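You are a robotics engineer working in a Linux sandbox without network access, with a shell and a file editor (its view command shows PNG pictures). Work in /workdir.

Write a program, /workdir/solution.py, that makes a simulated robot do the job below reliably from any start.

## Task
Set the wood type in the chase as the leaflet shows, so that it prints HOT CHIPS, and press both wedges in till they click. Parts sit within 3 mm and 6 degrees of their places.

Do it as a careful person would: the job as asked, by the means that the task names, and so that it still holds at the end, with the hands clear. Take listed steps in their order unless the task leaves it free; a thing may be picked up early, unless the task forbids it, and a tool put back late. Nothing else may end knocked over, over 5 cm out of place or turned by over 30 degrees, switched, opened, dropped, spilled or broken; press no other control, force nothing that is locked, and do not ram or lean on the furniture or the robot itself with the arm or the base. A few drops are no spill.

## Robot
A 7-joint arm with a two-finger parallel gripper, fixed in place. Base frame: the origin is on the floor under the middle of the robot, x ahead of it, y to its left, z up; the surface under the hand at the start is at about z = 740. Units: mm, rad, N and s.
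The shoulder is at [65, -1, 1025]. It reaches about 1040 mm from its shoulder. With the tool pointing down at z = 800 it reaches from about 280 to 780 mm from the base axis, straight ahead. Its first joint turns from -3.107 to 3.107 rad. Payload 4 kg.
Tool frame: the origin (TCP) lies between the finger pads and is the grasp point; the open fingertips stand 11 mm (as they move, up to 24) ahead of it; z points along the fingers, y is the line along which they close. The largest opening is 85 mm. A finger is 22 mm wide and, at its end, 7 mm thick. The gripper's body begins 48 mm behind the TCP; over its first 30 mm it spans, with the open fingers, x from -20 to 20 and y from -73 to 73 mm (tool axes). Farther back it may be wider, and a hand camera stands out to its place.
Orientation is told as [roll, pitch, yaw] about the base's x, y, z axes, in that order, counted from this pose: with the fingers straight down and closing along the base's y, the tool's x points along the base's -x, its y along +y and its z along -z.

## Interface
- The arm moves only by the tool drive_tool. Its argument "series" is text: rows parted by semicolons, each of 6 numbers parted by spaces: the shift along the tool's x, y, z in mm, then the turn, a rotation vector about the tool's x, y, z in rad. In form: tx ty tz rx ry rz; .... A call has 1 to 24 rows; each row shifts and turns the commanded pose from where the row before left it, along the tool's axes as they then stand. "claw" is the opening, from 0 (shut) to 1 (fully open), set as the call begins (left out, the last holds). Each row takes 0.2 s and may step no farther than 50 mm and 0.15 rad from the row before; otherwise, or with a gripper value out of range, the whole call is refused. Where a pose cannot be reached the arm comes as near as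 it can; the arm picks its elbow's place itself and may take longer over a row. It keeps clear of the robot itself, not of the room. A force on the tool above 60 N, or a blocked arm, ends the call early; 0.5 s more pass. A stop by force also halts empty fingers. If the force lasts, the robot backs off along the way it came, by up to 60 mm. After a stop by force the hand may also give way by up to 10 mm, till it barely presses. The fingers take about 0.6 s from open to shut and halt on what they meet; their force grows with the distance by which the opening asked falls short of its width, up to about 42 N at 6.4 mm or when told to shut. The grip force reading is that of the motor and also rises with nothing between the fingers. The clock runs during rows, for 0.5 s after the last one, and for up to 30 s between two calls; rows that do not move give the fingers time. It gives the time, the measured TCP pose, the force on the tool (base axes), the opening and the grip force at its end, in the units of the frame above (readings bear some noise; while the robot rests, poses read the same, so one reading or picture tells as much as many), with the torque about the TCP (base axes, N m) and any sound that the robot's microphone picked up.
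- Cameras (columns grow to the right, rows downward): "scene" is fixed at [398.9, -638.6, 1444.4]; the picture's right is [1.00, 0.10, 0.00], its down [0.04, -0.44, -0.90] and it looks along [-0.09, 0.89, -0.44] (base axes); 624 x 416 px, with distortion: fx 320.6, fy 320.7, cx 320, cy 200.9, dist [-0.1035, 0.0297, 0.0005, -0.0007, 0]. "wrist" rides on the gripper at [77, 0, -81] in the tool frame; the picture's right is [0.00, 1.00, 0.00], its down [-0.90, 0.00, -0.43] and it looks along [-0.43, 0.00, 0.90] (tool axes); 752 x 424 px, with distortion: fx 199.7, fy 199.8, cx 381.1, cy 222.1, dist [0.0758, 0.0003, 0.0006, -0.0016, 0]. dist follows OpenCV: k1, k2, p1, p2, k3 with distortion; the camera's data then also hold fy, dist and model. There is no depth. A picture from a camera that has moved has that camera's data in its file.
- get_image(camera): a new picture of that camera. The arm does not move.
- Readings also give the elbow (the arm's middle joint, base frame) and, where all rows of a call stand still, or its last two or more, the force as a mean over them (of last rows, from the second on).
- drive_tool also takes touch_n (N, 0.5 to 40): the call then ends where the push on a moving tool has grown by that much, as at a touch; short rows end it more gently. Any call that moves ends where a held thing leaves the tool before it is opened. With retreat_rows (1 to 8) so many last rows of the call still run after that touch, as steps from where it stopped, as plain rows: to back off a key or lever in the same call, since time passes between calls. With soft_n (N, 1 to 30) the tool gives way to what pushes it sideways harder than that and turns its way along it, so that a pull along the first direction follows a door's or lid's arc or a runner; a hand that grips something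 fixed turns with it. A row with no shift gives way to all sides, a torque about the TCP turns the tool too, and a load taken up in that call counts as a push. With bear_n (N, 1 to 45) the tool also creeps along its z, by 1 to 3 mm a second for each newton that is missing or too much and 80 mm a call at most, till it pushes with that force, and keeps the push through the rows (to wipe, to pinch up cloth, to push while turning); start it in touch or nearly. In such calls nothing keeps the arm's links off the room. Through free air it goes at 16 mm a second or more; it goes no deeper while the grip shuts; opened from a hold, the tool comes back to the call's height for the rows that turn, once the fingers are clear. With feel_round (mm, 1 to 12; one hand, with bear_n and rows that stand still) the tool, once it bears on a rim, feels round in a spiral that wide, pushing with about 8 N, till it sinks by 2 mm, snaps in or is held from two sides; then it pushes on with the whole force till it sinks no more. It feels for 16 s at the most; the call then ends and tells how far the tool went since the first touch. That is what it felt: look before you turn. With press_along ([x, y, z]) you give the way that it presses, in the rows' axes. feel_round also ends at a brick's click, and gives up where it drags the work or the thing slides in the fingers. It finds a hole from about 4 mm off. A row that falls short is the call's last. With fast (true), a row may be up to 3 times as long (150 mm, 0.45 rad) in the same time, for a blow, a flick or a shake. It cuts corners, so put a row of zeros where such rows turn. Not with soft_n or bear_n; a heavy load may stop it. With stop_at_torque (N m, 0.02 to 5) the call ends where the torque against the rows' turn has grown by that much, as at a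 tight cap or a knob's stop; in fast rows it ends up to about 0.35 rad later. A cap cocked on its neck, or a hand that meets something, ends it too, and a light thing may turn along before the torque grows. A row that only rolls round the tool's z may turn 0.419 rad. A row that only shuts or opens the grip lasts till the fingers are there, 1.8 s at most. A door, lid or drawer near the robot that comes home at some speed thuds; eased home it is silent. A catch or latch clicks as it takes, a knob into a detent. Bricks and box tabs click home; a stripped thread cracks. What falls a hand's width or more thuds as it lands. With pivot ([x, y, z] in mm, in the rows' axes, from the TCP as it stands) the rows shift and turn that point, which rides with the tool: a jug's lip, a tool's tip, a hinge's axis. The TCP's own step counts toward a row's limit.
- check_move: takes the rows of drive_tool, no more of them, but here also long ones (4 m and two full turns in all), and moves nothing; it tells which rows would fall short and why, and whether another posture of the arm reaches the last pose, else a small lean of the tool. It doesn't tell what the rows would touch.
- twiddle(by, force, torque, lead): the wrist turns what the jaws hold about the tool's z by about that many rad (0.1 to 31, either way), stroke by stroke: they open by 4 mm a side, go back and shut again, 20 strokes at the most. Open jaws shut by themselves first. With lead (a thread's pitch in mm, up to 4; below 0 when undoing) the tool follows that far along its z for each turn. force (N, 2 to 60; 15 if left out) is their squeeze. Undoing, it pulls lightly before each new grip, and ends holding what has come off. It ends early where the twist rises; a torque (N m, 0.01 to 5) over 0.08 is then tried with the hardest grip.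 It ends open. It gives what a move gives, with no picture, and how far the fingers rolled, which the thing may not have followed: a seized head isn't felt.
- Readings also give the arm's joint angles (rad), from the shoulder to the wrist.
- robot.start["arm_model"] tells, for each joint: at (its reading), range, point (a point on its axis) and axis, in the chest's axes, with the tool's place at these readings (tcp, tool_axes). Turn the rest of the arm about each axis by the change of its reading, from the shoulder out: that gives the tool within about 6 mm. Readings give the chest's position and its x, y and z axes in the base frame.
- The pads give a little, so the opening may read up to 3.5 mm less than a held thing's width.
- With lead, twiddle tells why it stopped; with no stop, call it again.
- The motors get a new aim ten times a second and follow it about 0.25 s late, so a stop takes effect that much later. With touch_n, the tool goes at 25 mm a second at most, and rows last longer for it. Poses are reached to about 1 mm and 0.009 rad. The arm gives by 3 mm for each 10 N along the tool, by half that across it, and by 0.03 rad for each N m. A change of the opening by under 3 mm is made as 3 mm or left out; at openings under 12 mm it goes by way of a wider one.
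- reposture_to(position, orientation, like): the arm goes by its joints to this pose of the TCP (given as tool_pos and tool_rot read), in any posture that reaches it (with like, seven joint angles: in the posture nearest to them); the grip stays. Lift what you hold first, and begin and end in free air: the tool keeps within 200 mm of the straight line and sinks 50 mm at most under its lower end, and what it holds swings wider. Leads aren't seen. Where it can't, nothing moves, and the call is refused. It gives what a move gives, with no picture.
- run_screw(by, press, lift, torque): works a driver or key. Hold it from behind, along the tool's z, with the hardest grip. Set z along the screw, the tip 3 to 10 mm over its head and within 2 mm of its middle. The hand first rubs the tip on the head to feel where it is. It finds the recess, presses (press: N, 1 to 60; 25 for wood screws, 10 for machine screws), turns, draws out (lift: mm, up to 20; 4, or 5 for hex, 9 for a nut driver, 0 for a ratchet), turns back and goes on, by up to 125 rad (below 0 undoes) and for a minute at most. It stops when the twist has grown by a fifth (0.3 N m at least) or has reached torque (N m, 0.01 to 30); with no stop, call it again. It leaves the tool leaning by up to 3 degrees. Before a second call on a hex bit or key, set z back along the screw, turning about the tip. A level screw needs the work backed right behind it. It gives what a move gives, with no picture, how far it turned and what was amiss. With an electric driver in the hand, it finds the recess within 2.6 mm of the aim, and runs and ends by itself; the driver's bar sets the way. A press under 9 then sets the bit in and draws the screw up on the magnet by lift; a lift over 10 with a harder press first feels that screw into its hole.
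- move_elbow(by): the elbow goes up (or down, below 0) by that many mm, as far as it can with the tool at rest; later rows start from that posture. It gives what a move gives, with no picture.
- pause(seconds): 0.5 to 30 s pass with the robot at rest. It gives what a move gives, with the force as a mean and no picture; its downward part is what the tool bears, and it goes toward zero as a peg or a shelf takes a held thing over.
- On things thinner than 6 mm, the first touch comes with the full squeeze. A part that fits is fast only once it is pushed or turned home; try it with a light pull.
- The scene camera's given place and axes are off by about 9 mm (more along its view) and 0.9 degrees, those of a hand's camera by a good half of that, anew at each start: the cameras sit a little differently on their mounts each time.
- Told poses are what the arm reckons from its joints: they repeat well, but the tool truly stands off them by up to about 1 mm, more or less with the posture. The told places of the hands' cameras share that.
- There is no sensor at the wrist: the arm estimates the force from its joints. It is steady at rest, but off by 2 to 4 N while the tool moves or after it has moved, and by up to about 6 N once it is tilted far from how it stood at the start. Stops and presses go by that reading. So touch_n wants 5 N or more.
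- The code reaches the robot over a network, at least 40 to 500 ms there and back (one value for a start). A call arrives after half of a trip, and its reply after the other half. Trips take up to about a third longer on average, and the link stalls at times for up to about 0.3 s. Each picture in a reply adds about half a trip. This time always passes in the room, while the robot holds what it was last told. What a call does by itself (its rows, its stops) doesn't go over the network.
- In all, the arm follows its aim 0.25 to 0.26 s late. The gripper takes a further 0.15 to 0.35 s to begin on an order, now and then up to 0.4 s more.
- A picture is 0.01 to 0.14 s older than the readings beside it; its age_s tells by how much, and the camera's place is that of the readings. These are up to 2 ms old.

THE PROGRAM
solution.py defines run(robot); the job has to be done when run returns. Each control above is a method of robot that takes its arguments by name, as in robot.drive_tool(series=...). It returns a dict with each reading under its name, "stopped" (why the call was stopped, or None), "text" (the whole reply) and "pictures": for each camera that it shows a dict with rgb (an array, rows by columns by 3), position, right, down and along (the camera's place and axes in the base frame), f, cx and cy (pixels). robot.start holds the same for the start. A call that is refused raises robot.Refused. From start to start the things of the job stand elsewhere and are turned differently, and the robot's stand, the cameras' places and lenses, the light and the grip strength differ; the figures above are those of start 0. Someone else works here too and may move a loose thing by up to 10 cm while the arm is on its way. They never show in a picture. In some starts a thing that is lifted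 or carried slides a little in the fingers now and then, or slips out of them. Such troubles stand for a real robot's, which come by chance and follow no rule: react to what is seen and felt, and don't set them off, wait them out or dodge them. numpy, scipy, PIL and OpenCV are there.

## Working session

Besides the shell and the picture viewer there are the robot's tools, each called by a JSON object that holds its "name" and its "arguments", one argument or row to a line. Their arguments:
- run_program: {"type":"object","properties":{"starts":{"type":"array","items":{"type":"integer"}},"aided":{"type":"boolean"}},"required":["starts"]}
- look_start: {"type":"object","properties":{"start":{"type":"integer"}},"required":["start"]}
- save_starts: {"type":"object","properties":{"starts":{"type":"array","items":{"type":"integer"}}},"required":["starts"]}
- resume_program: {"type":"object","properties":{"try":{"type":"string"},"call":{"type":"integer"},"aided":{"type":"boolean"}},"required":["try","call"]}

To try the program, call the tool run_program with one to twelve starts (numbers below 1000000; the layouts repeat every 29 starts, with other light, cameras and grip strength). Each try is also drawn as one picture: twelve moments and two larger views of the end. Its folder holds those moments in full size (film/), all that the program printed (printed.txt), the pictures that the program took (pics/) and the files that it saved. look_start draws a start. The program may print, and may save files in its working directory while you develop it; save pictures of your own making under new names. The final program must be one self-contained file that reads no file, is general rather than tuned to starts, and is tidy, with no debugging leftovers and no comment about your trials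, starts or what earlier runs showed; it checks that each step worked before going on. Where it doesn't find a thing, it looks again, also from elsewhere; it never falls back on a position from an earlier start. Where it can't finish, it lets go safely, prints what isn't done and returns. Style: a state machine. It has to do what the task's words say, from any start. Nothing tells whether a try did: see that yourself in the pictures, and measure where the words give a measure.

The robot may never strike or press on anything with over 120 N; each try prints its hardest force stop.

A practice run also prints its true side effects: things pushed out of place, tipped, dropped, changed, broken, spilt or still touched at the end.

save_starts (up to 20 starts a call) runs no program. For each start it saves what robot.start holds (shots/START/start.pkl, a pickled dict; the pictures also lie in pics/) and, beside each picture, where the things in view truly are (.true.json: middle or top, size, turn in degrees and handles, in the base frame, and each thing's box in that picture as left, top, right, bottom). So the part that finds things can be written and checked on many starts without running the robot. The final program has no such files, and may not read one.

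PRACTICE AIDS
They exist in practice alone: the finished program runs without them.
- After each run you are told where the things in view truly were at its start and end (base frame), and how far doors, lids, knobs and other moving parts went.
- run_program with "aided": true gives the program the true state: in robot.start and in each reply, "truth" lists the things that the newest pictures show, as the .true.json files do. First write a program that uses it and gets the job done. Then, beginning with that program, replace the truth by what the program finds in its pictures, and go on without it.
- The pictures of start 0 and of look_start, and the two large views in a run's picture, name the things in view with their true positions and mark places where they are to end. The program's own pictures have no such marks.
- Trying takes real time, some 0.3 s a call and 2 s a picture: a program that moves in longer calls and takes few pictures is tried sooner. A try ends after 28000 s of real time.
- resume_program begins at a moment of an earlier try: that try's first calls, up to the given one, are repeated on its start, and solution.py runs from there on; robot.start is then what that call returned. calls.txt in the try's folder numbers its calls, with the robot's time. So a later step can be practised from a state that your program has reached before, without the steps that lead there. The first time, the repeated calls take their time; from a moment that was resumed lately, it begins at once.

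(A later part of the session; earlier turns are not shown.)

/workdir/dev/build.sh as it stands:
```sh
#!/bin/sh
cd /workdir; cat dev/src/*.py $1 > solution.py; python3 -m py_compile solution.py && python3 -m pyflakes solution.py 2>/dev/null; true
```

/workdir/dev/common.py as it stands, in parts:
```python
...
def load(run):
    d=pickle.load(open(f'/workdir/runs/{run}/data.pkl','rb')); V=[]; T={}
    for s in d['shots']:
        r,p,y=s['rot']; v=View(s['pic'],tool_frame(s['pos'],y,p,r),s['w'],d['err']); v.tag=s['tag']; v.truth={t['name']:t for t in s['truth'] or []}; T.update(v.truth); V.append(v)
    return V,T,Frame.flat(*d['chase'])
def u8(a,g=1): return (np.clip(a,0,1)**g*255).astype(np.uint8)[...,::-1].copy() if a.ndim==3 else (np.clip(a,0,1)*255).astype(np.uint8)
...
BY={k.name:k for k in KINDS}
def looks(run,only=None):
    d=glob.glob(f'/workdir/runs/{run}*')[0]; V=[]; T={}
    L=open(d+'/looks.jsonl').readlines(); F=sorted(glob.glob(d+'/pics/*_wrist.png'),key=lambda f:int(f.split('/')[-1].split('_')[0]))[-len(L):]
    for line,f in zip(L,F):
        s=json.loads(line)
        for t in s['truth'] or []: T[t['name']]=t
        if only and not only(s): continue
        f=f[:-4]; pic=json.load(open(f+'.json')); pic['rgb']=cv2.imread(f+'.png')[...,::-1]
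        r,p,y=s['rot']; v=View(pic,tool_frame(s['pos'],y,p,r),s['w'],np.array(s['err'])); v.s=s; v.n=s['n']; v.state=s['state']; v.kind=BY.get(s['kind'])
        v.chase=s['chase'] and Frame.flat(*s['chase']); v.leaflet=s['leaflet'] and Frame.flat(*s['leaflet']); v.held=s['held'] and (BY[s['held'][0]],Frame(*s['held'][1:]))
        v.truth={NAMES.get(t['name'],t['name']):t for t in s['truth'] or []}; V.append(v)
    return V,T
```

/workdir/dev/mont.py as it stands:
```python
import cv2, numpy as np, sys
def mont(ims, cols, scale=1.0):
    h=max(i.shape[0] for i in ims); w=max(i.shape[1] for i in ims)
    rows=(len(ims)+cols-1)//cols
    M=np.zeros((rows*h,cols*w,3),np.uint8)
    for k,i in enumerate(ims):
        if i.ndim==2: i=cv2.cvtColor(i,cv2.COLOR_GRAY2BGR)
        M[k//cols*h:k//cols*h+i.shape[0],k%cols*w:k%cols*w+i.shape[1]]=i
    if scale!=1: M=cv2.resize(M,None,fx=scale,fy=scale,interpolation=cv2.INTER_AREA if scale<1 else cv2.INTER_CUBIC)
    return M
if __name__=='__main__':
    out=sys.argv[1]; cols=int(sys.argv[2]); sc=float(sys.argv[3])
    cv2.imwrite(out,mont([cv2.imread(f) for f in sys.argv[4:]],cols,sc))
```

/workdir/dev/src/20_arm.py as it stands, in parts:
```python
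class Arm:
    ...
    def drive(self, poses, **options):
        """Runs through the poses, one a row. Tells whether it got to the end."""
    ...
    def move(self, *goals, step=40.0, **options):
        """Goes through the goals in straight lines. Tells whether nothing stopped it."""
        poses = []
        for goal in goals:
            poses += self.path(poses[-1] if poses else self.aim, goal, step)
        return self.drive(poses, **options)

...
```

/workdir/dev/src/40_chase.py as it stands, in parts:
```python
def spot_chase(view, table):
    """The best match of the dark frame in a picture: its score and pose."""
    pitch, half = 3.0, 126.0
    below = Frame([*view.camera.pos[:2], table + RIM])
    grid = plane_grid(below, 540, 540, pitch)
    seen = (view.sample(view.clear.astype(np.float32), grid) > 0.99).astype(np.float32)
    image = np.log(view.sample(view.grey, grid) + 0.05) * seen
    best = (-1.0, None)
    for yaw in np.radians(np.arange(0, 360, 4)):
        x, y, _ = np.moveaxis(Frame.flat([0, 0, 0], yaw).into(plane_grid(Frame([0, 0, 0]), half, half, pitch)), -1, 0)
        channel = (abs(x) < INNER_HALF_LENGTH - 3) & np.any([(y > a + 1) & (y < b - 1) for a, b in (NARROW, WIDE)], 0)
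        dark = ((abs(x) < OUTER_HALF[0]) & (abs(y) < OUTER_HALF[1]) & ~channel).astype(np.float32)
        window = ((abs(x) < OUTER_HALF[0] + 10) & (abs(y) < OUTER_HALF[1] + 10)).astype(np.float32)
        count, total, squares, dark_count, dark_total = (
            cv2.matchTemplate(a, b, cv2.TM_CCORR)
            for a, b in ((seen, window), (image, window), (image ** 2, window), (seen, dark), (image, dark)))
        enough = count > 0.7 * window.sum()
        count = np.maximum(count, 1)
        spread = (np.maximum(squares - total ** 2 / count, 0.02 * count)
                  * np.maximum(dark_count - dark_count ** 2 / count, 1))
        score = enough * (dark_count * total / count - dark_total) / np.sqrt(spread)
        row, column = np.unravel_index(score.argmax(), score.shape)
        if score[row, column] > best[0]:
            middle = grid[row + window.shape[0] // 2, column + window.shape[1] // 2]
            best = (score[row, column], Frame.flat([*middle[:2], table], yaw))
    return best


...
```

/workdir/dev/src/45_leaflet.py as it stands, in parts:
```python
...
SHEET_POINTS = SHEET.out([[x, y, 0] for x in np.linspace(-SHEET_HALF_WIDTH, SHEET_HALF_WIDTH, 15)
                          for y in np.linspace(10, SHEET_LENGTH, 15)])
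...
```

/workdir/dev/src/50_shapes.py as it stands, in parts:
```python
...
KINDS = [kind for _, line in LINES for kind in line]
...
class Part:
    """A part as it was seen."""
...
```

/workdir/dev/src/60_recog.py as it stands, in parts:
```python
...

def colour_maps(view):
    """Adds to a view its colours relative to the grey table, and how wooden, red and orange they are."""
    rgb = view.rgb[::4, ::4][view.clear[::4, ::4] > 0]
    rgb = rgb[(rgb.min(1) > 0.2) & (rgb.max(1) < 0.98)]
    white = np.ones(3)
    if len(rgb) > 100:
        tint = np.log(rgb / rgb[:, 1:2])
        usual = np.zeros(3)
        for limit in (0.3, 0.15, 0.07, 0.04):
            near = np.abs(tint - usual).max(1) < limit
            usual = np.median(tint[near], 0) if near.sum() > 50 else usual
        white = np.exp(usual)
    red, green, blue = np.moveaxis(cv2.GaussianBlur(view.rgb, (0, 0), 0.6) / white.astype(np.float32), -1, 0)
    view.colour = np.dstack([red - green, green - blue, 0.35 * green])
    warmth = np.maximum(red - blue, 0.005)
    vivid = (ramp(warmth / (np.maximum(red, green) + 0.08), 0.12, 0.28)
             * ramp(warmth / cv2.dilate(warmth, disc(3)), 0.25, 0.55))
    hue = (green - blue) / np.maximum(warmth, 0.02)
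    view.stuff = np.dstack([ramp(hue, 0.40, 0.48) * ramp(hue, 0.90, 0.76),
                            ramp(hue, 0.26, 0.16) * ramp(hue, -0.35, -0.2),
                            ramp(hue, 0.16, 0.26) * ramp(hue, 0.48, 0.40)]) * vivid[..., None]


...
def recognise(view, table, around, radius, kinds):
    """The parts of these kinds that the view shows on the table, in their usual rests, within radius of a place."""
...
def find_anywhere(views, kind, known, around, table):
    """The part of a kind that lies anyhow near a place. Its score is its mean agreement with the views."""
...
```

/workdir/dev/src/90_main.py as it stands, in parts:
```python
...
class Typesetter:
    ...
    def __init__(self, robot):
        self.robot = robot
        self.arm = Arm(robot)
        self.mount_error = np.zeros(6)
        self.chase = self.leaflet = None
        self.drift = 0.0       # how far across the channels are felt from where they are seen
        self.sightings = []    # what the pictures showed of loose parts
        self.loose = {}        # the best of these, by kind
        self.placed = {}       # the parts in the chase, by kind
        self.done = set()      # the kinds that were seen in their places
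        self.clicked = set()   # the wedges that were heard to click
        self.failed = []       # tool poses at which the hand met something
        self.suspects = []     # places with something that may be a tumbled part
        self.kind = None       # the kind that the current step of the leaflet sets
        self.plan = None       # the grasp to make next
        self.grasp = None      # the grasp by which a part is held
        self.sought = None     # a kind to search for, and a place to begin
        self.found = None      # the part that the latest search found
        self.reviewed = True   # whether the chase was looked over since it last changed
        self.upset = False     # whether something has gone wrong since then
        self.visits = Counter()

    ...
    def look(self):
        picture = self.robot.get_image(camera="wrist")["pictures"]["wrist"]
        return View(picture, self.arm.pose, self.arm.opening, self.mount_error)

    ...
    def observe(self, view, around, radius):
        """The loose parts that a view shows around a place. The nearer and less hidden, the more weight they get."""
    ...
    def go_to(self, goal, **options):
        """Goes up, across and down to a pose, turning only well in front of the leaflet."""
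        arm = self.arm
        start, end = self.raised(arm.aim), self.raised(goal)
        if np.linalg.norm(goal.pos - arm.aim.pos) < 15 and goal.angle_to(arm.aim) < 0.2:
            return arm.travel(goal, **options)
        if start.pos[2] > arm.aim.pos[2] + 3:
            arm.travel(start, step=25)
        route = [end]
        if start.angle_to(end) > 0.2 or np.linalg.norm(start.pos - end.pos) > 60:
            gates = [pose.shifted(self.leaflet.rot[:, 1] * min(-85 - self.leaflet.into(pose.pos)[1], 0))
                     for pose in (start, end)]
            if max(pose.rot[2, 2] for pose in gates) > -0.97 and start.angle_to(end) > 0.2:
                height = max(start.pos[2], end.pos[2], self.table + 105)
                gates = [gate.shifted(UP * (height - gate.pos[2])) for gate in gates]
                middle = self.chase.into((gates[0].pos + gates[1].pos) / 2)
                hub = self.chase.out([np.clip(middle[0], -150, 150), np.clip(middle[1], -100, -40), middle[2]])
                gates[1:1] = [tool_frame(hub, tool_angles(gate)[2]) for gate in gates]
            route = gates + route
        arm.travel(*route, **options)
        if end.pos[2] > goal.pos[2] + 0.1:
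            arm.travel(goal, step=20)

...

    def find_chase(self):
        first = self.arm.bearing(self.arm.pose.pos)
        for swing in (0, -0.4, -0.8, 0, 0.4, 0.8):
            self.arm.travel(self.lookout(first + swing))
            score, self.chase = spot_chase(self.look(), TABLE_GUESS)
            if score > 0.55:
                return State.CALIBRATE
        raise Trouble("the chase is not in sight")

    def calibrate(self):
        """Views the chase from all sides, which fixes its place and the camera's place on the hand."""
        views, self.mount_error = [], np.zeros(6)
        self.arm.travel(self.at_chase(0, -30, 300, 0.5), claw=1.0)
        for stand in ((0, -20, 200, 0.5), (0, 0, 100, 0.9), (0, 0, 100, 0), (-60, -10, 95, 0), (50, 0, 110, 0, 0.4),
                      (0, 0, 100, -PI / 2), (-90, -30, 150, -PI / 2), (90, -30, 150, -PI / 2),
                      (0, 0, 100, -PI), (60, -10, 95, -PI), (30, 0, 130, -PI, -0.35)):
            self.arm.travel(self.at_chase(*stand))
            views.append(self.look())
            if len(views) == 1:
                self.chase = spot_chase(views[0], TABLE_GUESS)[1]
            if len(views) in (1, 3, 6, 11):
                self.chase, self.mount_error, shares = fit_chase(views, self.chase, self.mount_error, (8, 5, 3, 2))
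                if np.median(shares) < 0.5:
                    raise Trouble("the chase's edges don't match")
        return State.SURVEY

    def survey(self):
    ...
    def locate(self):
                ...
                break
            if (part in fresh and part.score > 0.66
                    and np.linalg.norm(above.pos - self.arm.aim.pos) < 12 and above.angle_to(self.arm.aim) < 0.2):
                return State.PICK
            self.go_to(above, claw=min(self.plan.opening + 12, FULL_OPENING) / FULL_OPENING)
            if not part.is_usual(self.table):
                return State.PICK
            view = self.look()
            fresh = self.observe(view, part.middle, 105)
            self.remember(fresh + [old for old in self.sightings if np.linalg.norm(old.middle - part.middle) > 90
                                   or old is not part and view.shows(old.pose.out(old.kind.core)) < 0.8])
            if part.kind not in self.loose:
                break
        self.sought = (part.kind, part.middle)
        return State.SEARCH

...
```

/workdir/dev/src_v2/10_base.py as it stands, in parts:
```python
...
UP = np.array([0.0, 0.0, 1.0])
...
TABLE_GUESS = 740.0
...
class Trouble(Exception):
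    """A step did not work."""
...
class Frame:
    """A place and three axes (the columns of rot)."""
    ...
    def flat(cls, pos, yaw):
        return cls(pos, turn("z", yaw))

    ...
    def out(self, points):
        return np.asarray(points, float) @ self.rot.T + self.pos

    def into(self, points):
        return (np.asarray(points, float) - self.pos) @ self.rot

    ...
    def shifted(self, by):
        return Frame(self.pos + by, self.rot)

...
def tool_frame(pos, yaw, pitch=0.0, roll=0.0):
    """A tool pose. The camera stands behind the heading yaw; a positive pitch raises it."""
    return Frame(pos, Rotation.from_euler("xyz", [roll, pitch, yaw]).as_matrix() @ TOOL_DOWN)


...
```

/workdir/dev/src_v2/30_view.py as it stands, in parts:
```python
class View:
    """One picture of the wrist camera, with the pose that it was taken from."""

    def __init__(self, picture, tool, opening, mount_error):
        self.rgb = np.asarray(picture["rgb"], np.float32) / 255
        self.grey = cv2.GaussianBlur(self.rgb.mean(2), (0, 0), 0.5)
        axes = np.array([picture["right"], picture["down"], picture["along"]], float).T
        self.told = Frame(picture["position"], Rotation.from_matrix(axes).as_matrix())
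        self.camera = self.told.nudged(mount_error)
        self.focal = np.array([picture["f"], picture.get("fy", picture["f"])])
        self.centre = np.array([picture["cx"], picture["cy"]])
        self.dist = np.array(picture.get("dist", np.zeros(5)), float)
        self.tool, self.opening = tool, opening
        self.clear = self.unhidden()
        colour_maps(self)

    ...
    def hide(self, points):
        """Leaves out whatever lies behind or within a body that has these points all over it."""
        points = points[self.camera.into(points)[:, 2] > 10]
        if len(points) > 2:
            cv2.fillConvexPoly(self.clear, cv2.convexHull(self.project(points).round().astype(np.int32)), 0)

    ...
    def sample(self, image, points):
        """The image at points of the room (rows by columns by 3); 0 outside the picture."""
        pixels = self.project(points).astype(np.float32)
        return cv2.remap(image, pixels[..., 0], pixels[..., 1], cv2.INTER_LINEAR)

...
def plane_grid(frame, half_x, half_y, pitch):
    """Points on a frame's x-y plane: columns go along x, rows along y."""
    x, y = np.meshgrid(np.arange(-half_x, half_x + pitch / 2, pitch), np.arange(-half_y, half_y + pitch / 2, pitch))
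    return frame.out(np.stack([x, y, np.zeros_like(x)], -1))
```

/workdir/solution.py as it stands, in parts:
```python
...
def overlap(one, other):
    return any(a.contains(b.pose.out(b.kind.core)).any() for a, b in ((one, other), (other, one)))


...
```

```bash
cd /workdir; python3 - <<'E'
import re
p='dev/src/90_main.py'; s=open(p).read()
s=s.replace('''        arm = self.arm
        arm.move(arm.aim.shifted(UP * (TABLE_GUESS + self.LOOKOUT_HEIGHT - arm.aim.pos[2])), claw=1.0)
''','''        arm = self.arm
        rise = TABLE_GUESS + self.LOOKOUT_HEIGHT - arm.aim.pos[2]
        arm.drive([arm.aim.shifted(UP * height) for height in np.linspace(0, rise, int(abs(rise) / 25) + 2)], claw=1.0)
''')
open(p,'w').write(s)
E
cd dev; cat > t_s.py <<'E'
from common import *
V,T=looks('017_start1022',lambda s:s['kind']=='large C' and s['state'] in('locate','search'))
print([(v.n,v.state,v.s['sought']) for v in V])
cv2.imwrite('/tmp/a.png',np.vstack([np.hstack([u8(v.rgb) for v in V[i:i+2]]) for i in (0,2)]))
E
python3 t_s.py | cut -c1-900; grep -v "^  [0-9]* t" ../runs/017_start1025/log.txt | grep -B1 -A40 "LOCATE large P" | head -60 | cut -c1-160;  grep -v "^  [0-9]* t" ../runs/017_start1025/log.txt | sed -n 6,20p
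```

```text
[(240, 'locate', None), (243, 'search', ['large C', [495.68778494957957, 53.69033125802518, 750.6857649243027]]), (245, 'search', ['large C', [495.68778494957957, 53.69033125802518, 750.6857649243027]]), (247, 'search', ['large C', [495.68778494957957, 53.69033125802518, 750.6857649243027]]), (250, 'search', ['large C', [777.3253364526835, 384.3459645317808, 753.2857649243027]]), (252, 'search', ['large C', [777.3253364526835, 384.3459645317808, 753.2857649243027]]), (254, 'search', ['large C', [777.3253364526835, 384.3459645317808, 753.2857649243027]]), (257, 'search', ['large C', [432.6576708384918, 417.5611819427848, 739.2857649243027]]), (259, 'search', ['large C', [432.6576708384918, 417.5611819427848, 739.2857649243027]]), (261, 'search', ['large C', [432.6576708384918, 417.5611819427848, 739.2857649243027]]), (280, 'locate', ['large C', [432.6576708384918, 417.5611819427848, 739.2
CHOOSE large S
LOCATE large P
SEARCH large P
 found large P other side [-273,-211,48] tilt 49 yaw 171 sc -0.00  ->CHOOSE
 cpu 9.3
CHOOSE large P
LOCATE large P
SEARCH large P
 found large P other side [153,218,58] tilt 111 yaw 14 sc 0.00  ->CHOOSE
 cpu 5.7
CHOOSE large P
LOCATE large P
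SEARCH large P
 found large P upright [65,97,12] tilt 11 yaw 89 sc 0.57  ->SEARCH
 cpu 9.0
SEARCH large P
 found large P upright [66,93,12] tilt 4 yaw -88 sc 0.54  ->CHOOSE
 cpu 10.4
CHOOSE large P
LOCATE large P
SEARCH large P
 found large P other side [152,180,70] tilt 92 yaw -138 sc 0.00  ->CHOOSE
 cpu 10.0
CHOOSE large P
LOCATE large P
SURVEY large P
 leaflet [-12. 150.   0.] -45.6 0.86 suspects [[266.0, 220.0]]
   long wedge side [-239.  -77.] 0.99 0.71
   large I upright [ 122. -155.] 0.89 0.58
   large P upright [ -36. -152.] 0.86 0.56
   large C upright [284. 111.] 0.84 0.55
   large H upright [64. 96.] 0.82 0.53
 cpu 6.0
CHOOSE large P
LOCATE large P
 plan large P upright insert pitch 0.0 score 0.93 [ -36.2 -152.    11.4] room 8.0
PICK large P
INSERT large P
 slide -0.6 1.2
CHECK large P
 set [-1.   0.6  0. ] -0.5 0.84 drift -0.0
CHOOSE large P
LOCATE large I
 plan large I upright insert pitch 0.0 score 0.89 [ 123.1 -153.6   11.4] room 8.0
PICK large I
INSERT large I
 slide -0.3 -1.9
CHECK large I
 set [-0.   0.5  0. ] -0.2 0.69 drift -0.1
CHOOSE large I
LOCATE large H
 plan large H upright insert pitch 0.0 score 0.92 [65.3 95.1 11.4] room 7.5
PICK large H
INSERT large H
 slide -1.3 -0.4
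CHECK large H
 set [-0.4  0.8  0. ] 0.1 0.78 drift -0.2
CHOOSE large H
LOCATE large C
 plan large C upright shift pitch -0.15r0.00m20 score 0.89 [285.2 109.6  11.4] room 8.0
 leaflet [-12. 150.   0.] -45.6 0.86 suspects [[266.0, 218.0]]
   long wedge side [-239.  -77.] 0.99 0.71
   short wedge other side [-209. -166.] 0.96 0.64
   large S upright [-120.  -87.] 0.9 0.58
   small H upright [-192.   40.] 0.86 0.58
   picture block upright [ -27. -143.] 0.88 0.58
   small T upright [252. -52.] 0.88 0.57
   large C upright [284. 109.] 0.83 0.53
   large H upright [65. 94.] 0.82 0.53
   large I upright [ 123. -155.] 0.83 0.53
   large P upright [-128. -182.] 0.83 0.51
   small O upright [-330.  160.] 0.78 0.47
 cpu 35.8
CHOOSE None
LOCATE picture block
```

View /tmp/a.png

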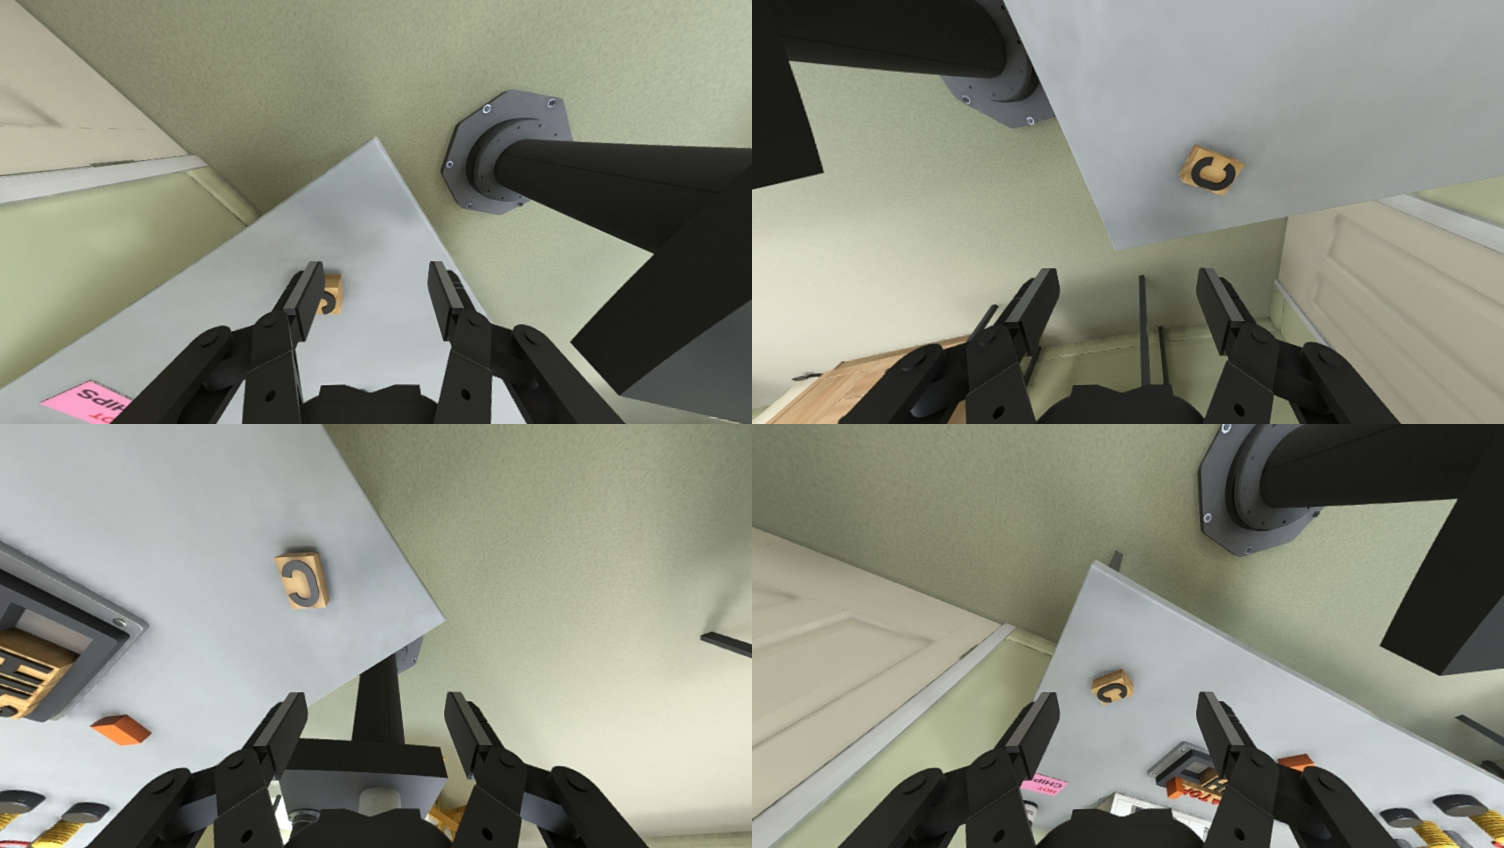

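```bash
cd /workdir/dev; cat > t_w.py <<'E'
from common import *
def white(rgb):
    rgb = rgb[(rgb.min(1) > 0.2) & (rgb.max(1) < 0.98)]
    if len(rgb)<100: return np.full(3,np.nan)
    tint = np.log(rgb / rgb[:, 1:2]); usual = np.zeros(3)
    for limit in (0.3, 0.15, 0.07, 0.04):
        near = np.abs(tint - usual).max(1) < limit
        usual = np.median(tint[near], 0) if near.sum() > 50 else usual
    return usual
for run in sys.argv[1:]:
    V,T=looks(run,lambda s:s['chase'] and s['state']!='find_chase'); A=[];B=[]
    for v in V:
        a=white(v.rgb[::4, ::4][v.clear[::4, ::4] > 0])
        g=plane_grid(v.chase*Frame([0,-50,0]),300,150,5); ok=v.sample(v.clear.astype(np.float32),g)>.99
        b=white(v.sample(v.rgb,g)[ok]); A.append(a[[0,2]]); B.append(b[[0,2]])
    A=np.array(A);B=np.array(B); m=np.nanmedian(B,0)
    print(run,len(V),'table tint',m.round(3),'sd',np.nanstd(B,0).round(3),'max',np.nanmax(abs(B-m),0).round(3),'| whole-picture off',[(v.n,v.state[:3],*(a-m).round(2)) for v,a in zip(V,A) if abs(a-m).max()>.03].__repr__().replace('np.float64','').replace('np.float32','')[:400])
E
python3 t_w.py 017_start1022 017_start1025 017_start1015 017_start1016 017_start1017 017_start1019 017_start1020 017_start1023 017_start1024 017_start1027 017_start1029
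```

```text
017_start1022 80 table tint [-0.034  0.   ] sd [0.002 0.004] max [0.005 0.013] | whole-picture off [(240, 'loc', (0.0), (-0.19)), (243, 'sea', (0.03), (-0.13)), (245, 'sea', (0.02), (-0.13)), (247, 'sea', (0.0), (-0.15)), (250, 'sea', (0.01), (-0.19)), (252, 'sea', (0.01), (-0.21)), (254, 'sea', (-0.0), (-0.16))]
017_start1025 85 table tint [ 0.045 -0.063] sd [0.002 0.004] max [0.005 0.01 ] | whole-picture off []
017_start1015 63 table tint [ 0.018 -0.048] sd [0.003 0.005] max [0.007 0.015] | whole-picture off []
017_start1016 77 table tint [ 0.015 -0.064] sd [0.002 0.005] max [0.006 0.016] | whole-picture off []
017_start1017 68 table tint [ 0.007 -0.033] sd [0.002 0.005] max [0.006 0.012] | whole-picture off [(104, 'loc', (0.02), (-0.16))]
017_start1019 62 table tint [-0.011 -0.027] sd [0.003 0.004] max [0.008 0.01 ] | whole-picture off []
017_start1020 64 table tint [-0.009 -0.024] sd [0.004 0.005] max [0.008 0.016] | whole-picture off []
017_start1023 64 table tint [-0.007 -0.071] sd [0.002 0.005] max [0.006 0.014] | whole-picture off []
017_start1024 59 table tint [ 0.007 -0.036] sd [0.002 0.004] max [0.005 0.014] | whole-picture off [(140, 'loc', (0.01), (-0.15))]
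017_start1027 75 table tint [ 0.024 -0.064] sd [0.002 0.005] max [0.006 0.016] | whole-picture off []
017_start1029 57 table tint [ 0.059 -0.108] sd [0.003 0.005] max [0.009 0.019] | whole-picture off []
```

```bash
cd /workdir; python3 - <<'E'
p='dev/src/60_recog.py'; s=open(p).read()
a=s.index('def colour_maps(view):'); b=s.index('    red, green, blue = np.moveaxis')
s=s[:a]+'''def table_tint(views, chase):
    """The colour that the camera gives the grey table round the chase, relative to its green."""
    grid = plane_grid(chase * Frame([0, -50, 0]), 300, 150, 5)
    rgb = np.vstack([view.sample(view.rgb, grid)[view.sample(view.clear, grid) > 0] for view in views])
    rgb = rgb[(rgb.min(1) > 0.2) & (rgb.max(1) < 0.98)]
    tints, usual = np.log(rgb / rgb[:, 1:2]), np.zeros(3)
    for limit in (0.3, 0.15, 0.07, 0.04):
        near = np.abs(tints - usual).max(1) < limit
        usual = np.median(tints[near], 0) if near.sum() > 50 else usual
    return np.exp(usual)


def colour_maps(view, white):
    """Adds to a view its colours relative to the grey table, and how wooden, red and orange they are."""
'''+s[b:]
open(p,'w').write(s)
p='dev/src/30_view.py'; s=open(p).read()
s=s.replace('def __init__(self, picture, tool, opening, mount_error):','def __init__(self, picture, tool, opening, mount_error, white):').replace('colour_maps(self)','colour_maps(self, white)')
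open(p,'w').write(s)
p='dev/src/90_main.py'; s=open(p).read()
s=s.replace('''        self.mount_error = np.zeros(6)
        self.chase = self.leaflet''','''        self.mount_error, self.white = np.zeros(6), np.ones(3)
        self.chase = self.leaflet''').replace('self.arm.opening, self.mount_error)','self.arm.opening, self.mount_error, self.white)')
s=s.replace('''                    raise Trouble("the chase's edges don't match")
''','''                    raise Trouble("the chase's edges don't match")
        self.white = table_tint(views, self.chase)
''').replace('''"""Views the chase from all sides, which fixes its place and the camera's place on the hand."""''','''"""Views the chase from all sides, which fixes its place, the camera's place on the hand and its tint."""''')
open(p,'w').write(s)
p='dev/common.py'; s=open(p).read()
s=s.replace('''    for line,f in zip(L,F):
        s=json.loads(line)
''','''    def mk(s,f,w):
        f=f[:-4]; pic=json.load(open(f+'.json')); pic['rgb']=cv2.imread(f+'.png')[...,::-1]
        r,p,y=s['rot']; return View(pic,tool_frame(s['pos'],y,p,r),s['w'],np.array(s['err']),w)
    J=[json.loads(l) for l in L]; cal=[mk(s,f,np.ones(3)) for s,f in zip(J,F) if s['state']=='calibrate']
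    white=table_tint(cal,Frame.flat(*J[-1]['chase'])) if cal else np.ones(3)
    for line,f in zip(L,F):
        s=json.loads(line)
''').replace('''        f=f[:-4]; pic=json.load(open(f+'.json')); pic['rgb']=cv2.imread(f+'.png')[...,::-1]
        r,p,y=s['rot']; v=View(pic,tool_frame(s['pos'],y,p,r),s['w'],np.array(s['err'])); v.s=s;''','''        v=mk(s,f,white); v.white=white; v.s=s;''')
open(p,'w').write(s)
E
cd dev; cat > t_s.py <<'E'
from common import *
run,name=sys.argv[1:3]
V,T=looks(run,lambda s:s['kind']==name and s['state'] in('locate','search')); k=BY[name]; print(np.log(V[0].white).round(3))
cv2.imwrite('/tmp/a.png',np.vstack([np.hstack([u8(v.rgb) for v in V[i:i+2]]) for i in (0,2)]))
W=V[1:4]; c=W[0].chase; place=np.array(W[0].s['sought'][1]); known=[Part(BY[n],Frame(p,r),sc) for n,p,r,sc in W[0].s['known']]
for v in W: v.hide(v.leaflet.out(SHEET_POINTS))
print([(p.kind.name,c.into(p.middle).round().tolist()) for p in known])
p=find_anywhere(W,k,known,place,c.pos[2]); print(c.into(place).round(),c.into(p.middle).round(),p.rest,p.score)
print([(q.kind.name,c.into(q.middle).round().tolist(),round(q.score,2)) for q in recognise(V[0],c.pos[2],place,105,KINDS) if q.score>.4])
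E
python3 t_s.py 017_start1022 "large C"; python3 t_s.py 017_start1025 "large P"
```

```text
[-0.034  0.     0.002]
[('picture block', [-48.0, 30.0, 19.0]), ('small T', [-0.0, 30.0, 19.0]), ('small O', [25.0, 30.0, 19.0]), ('small H', [53.0, 30.0, 19.0]), ('short wedge', [74.0, 30.0, 25.0]), ('large S', [-68.0, -22.0, 19.0]), ('large P', [-37.0, -22.0, 19.0]), ('large I', [-12.0, -22.0, 19.0]), ('large H', [16.0, -22.0, 19.0]), ('long wedge', [-88.0, -116.0, 8.0])]
[ 302. -213.   11.] [ 283. -126.   11.] upright 0.9428144
[]
[ 0.046  0.    -0.064]
[('picture block', [-48.0, 30.0, 19.0]), ('small T', [-1.0, 31.0, 19.0]), ('small O', [25.0, 31.0, 19.0]), ('small H', [52.0, 31.0, 19.0]), ('short wedge', [74.0, 31.0, 25.0]), ('large S', [-68.0, -21.0, 19.0]), ('long wedge', [-240.0, -77.0, 8.0]), ('large H', [-32.0, -150.0, 11.0]), ('large C', [284.0, 109.0, 11.0]), ('large I', [123.0, -155.0, 11.0])]
[-129. -182.   11.] [-275. -215.   48.] other side 8.742015e-07
[('large C', [-29.0, -141.0, 11.0], np.float32(0.63)), ('large P', [-30.0, -139.0, 11.0], np.float32(0.46)), ('large I', [-38.0, -153.0, 11.0], np.float32(0.69)), ('large H', [-32.0, -150.0, 11.0], np.float32(0.86))]
```

View /tmp/a.png

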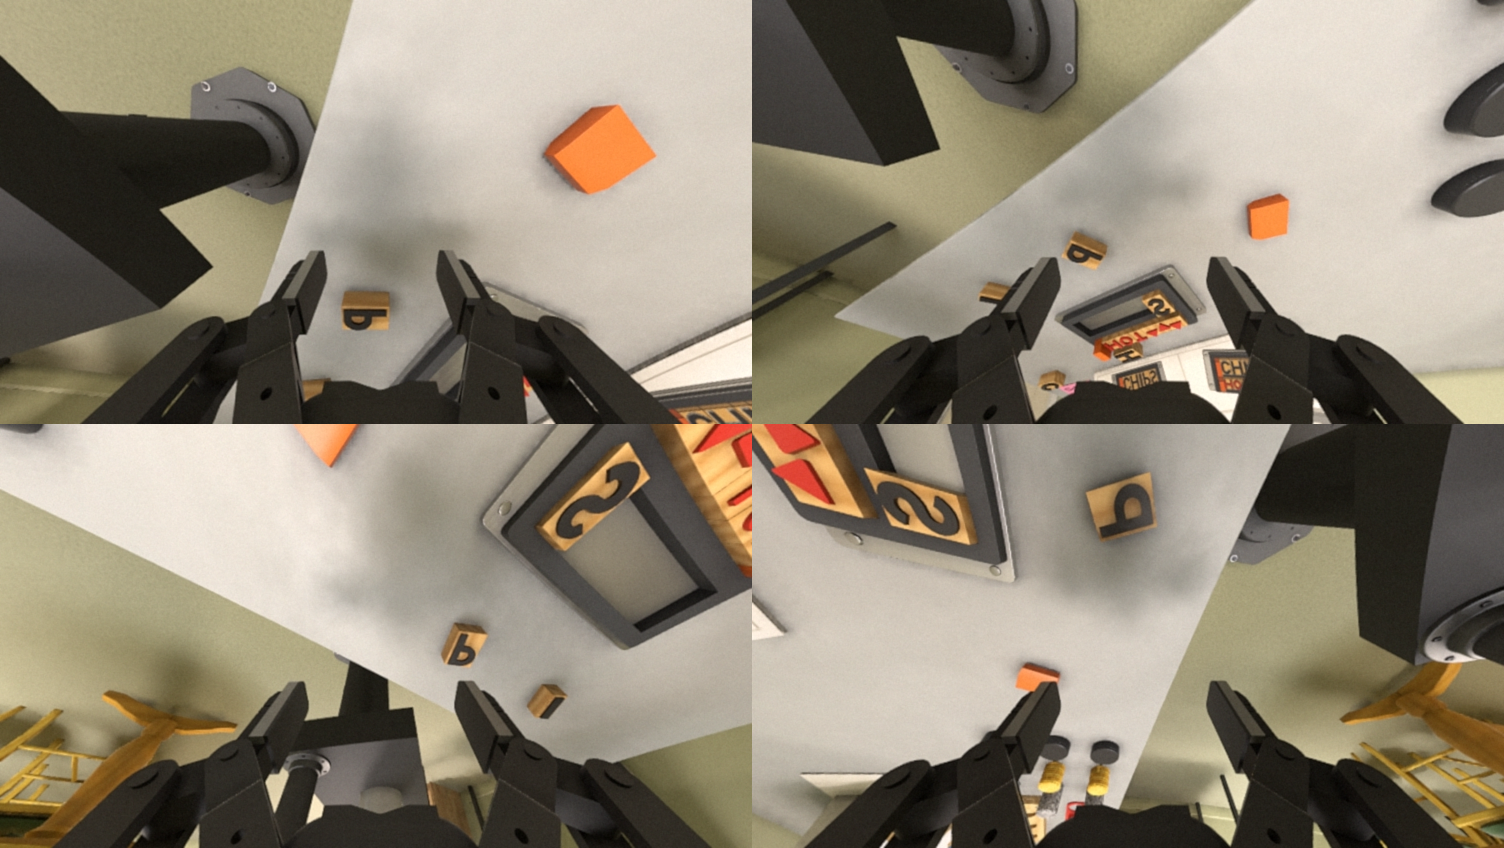

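```bash
cd /workdir; python3 - <<'E'
p='dev/src/90_main.py'; s=open(p).read()
s=s.replace('''            fresh = self.observe(view, part.middle, 105)
''','''            fresh = self.observe(view, part.middle, 105)
            if not any(overlap(seen, part) for seen in fresh):
                # Its place is empty, so what has newly turned up nearby is hardly another part.
                fresh = [seen for seen in fresh
                         if seen.kind is part.kind or any(overlap(seen, old) for old in self.loose.values())]
''')
open(p,'w').write(s)
E
dev/build.sh; awk 'length>120{print FILENAME": "FNR}' solution.py; dev/build.sh dev/hook_log.py
python3 -c "
for s in (1030,2002,2012,2013,2000,2003,2004,2005,2006,2007,2008,2009,2010,2014,44,73,102,131,1022,1025): print(s,s%29,end=' | ')"
```

```text
1030 15 | 2002 1 | 2012 11 | 2013 12 | 2000 28 | 2003 2 | 2004 3 | 2005 4 | 2006 5 | 2007 6 | 2008 7 | 2009 8 | 2010 9 | 2014 13 | 44 15 | 73 15 | 102 15 | 131 15 | 1022 7 | 1025 10 | 
```

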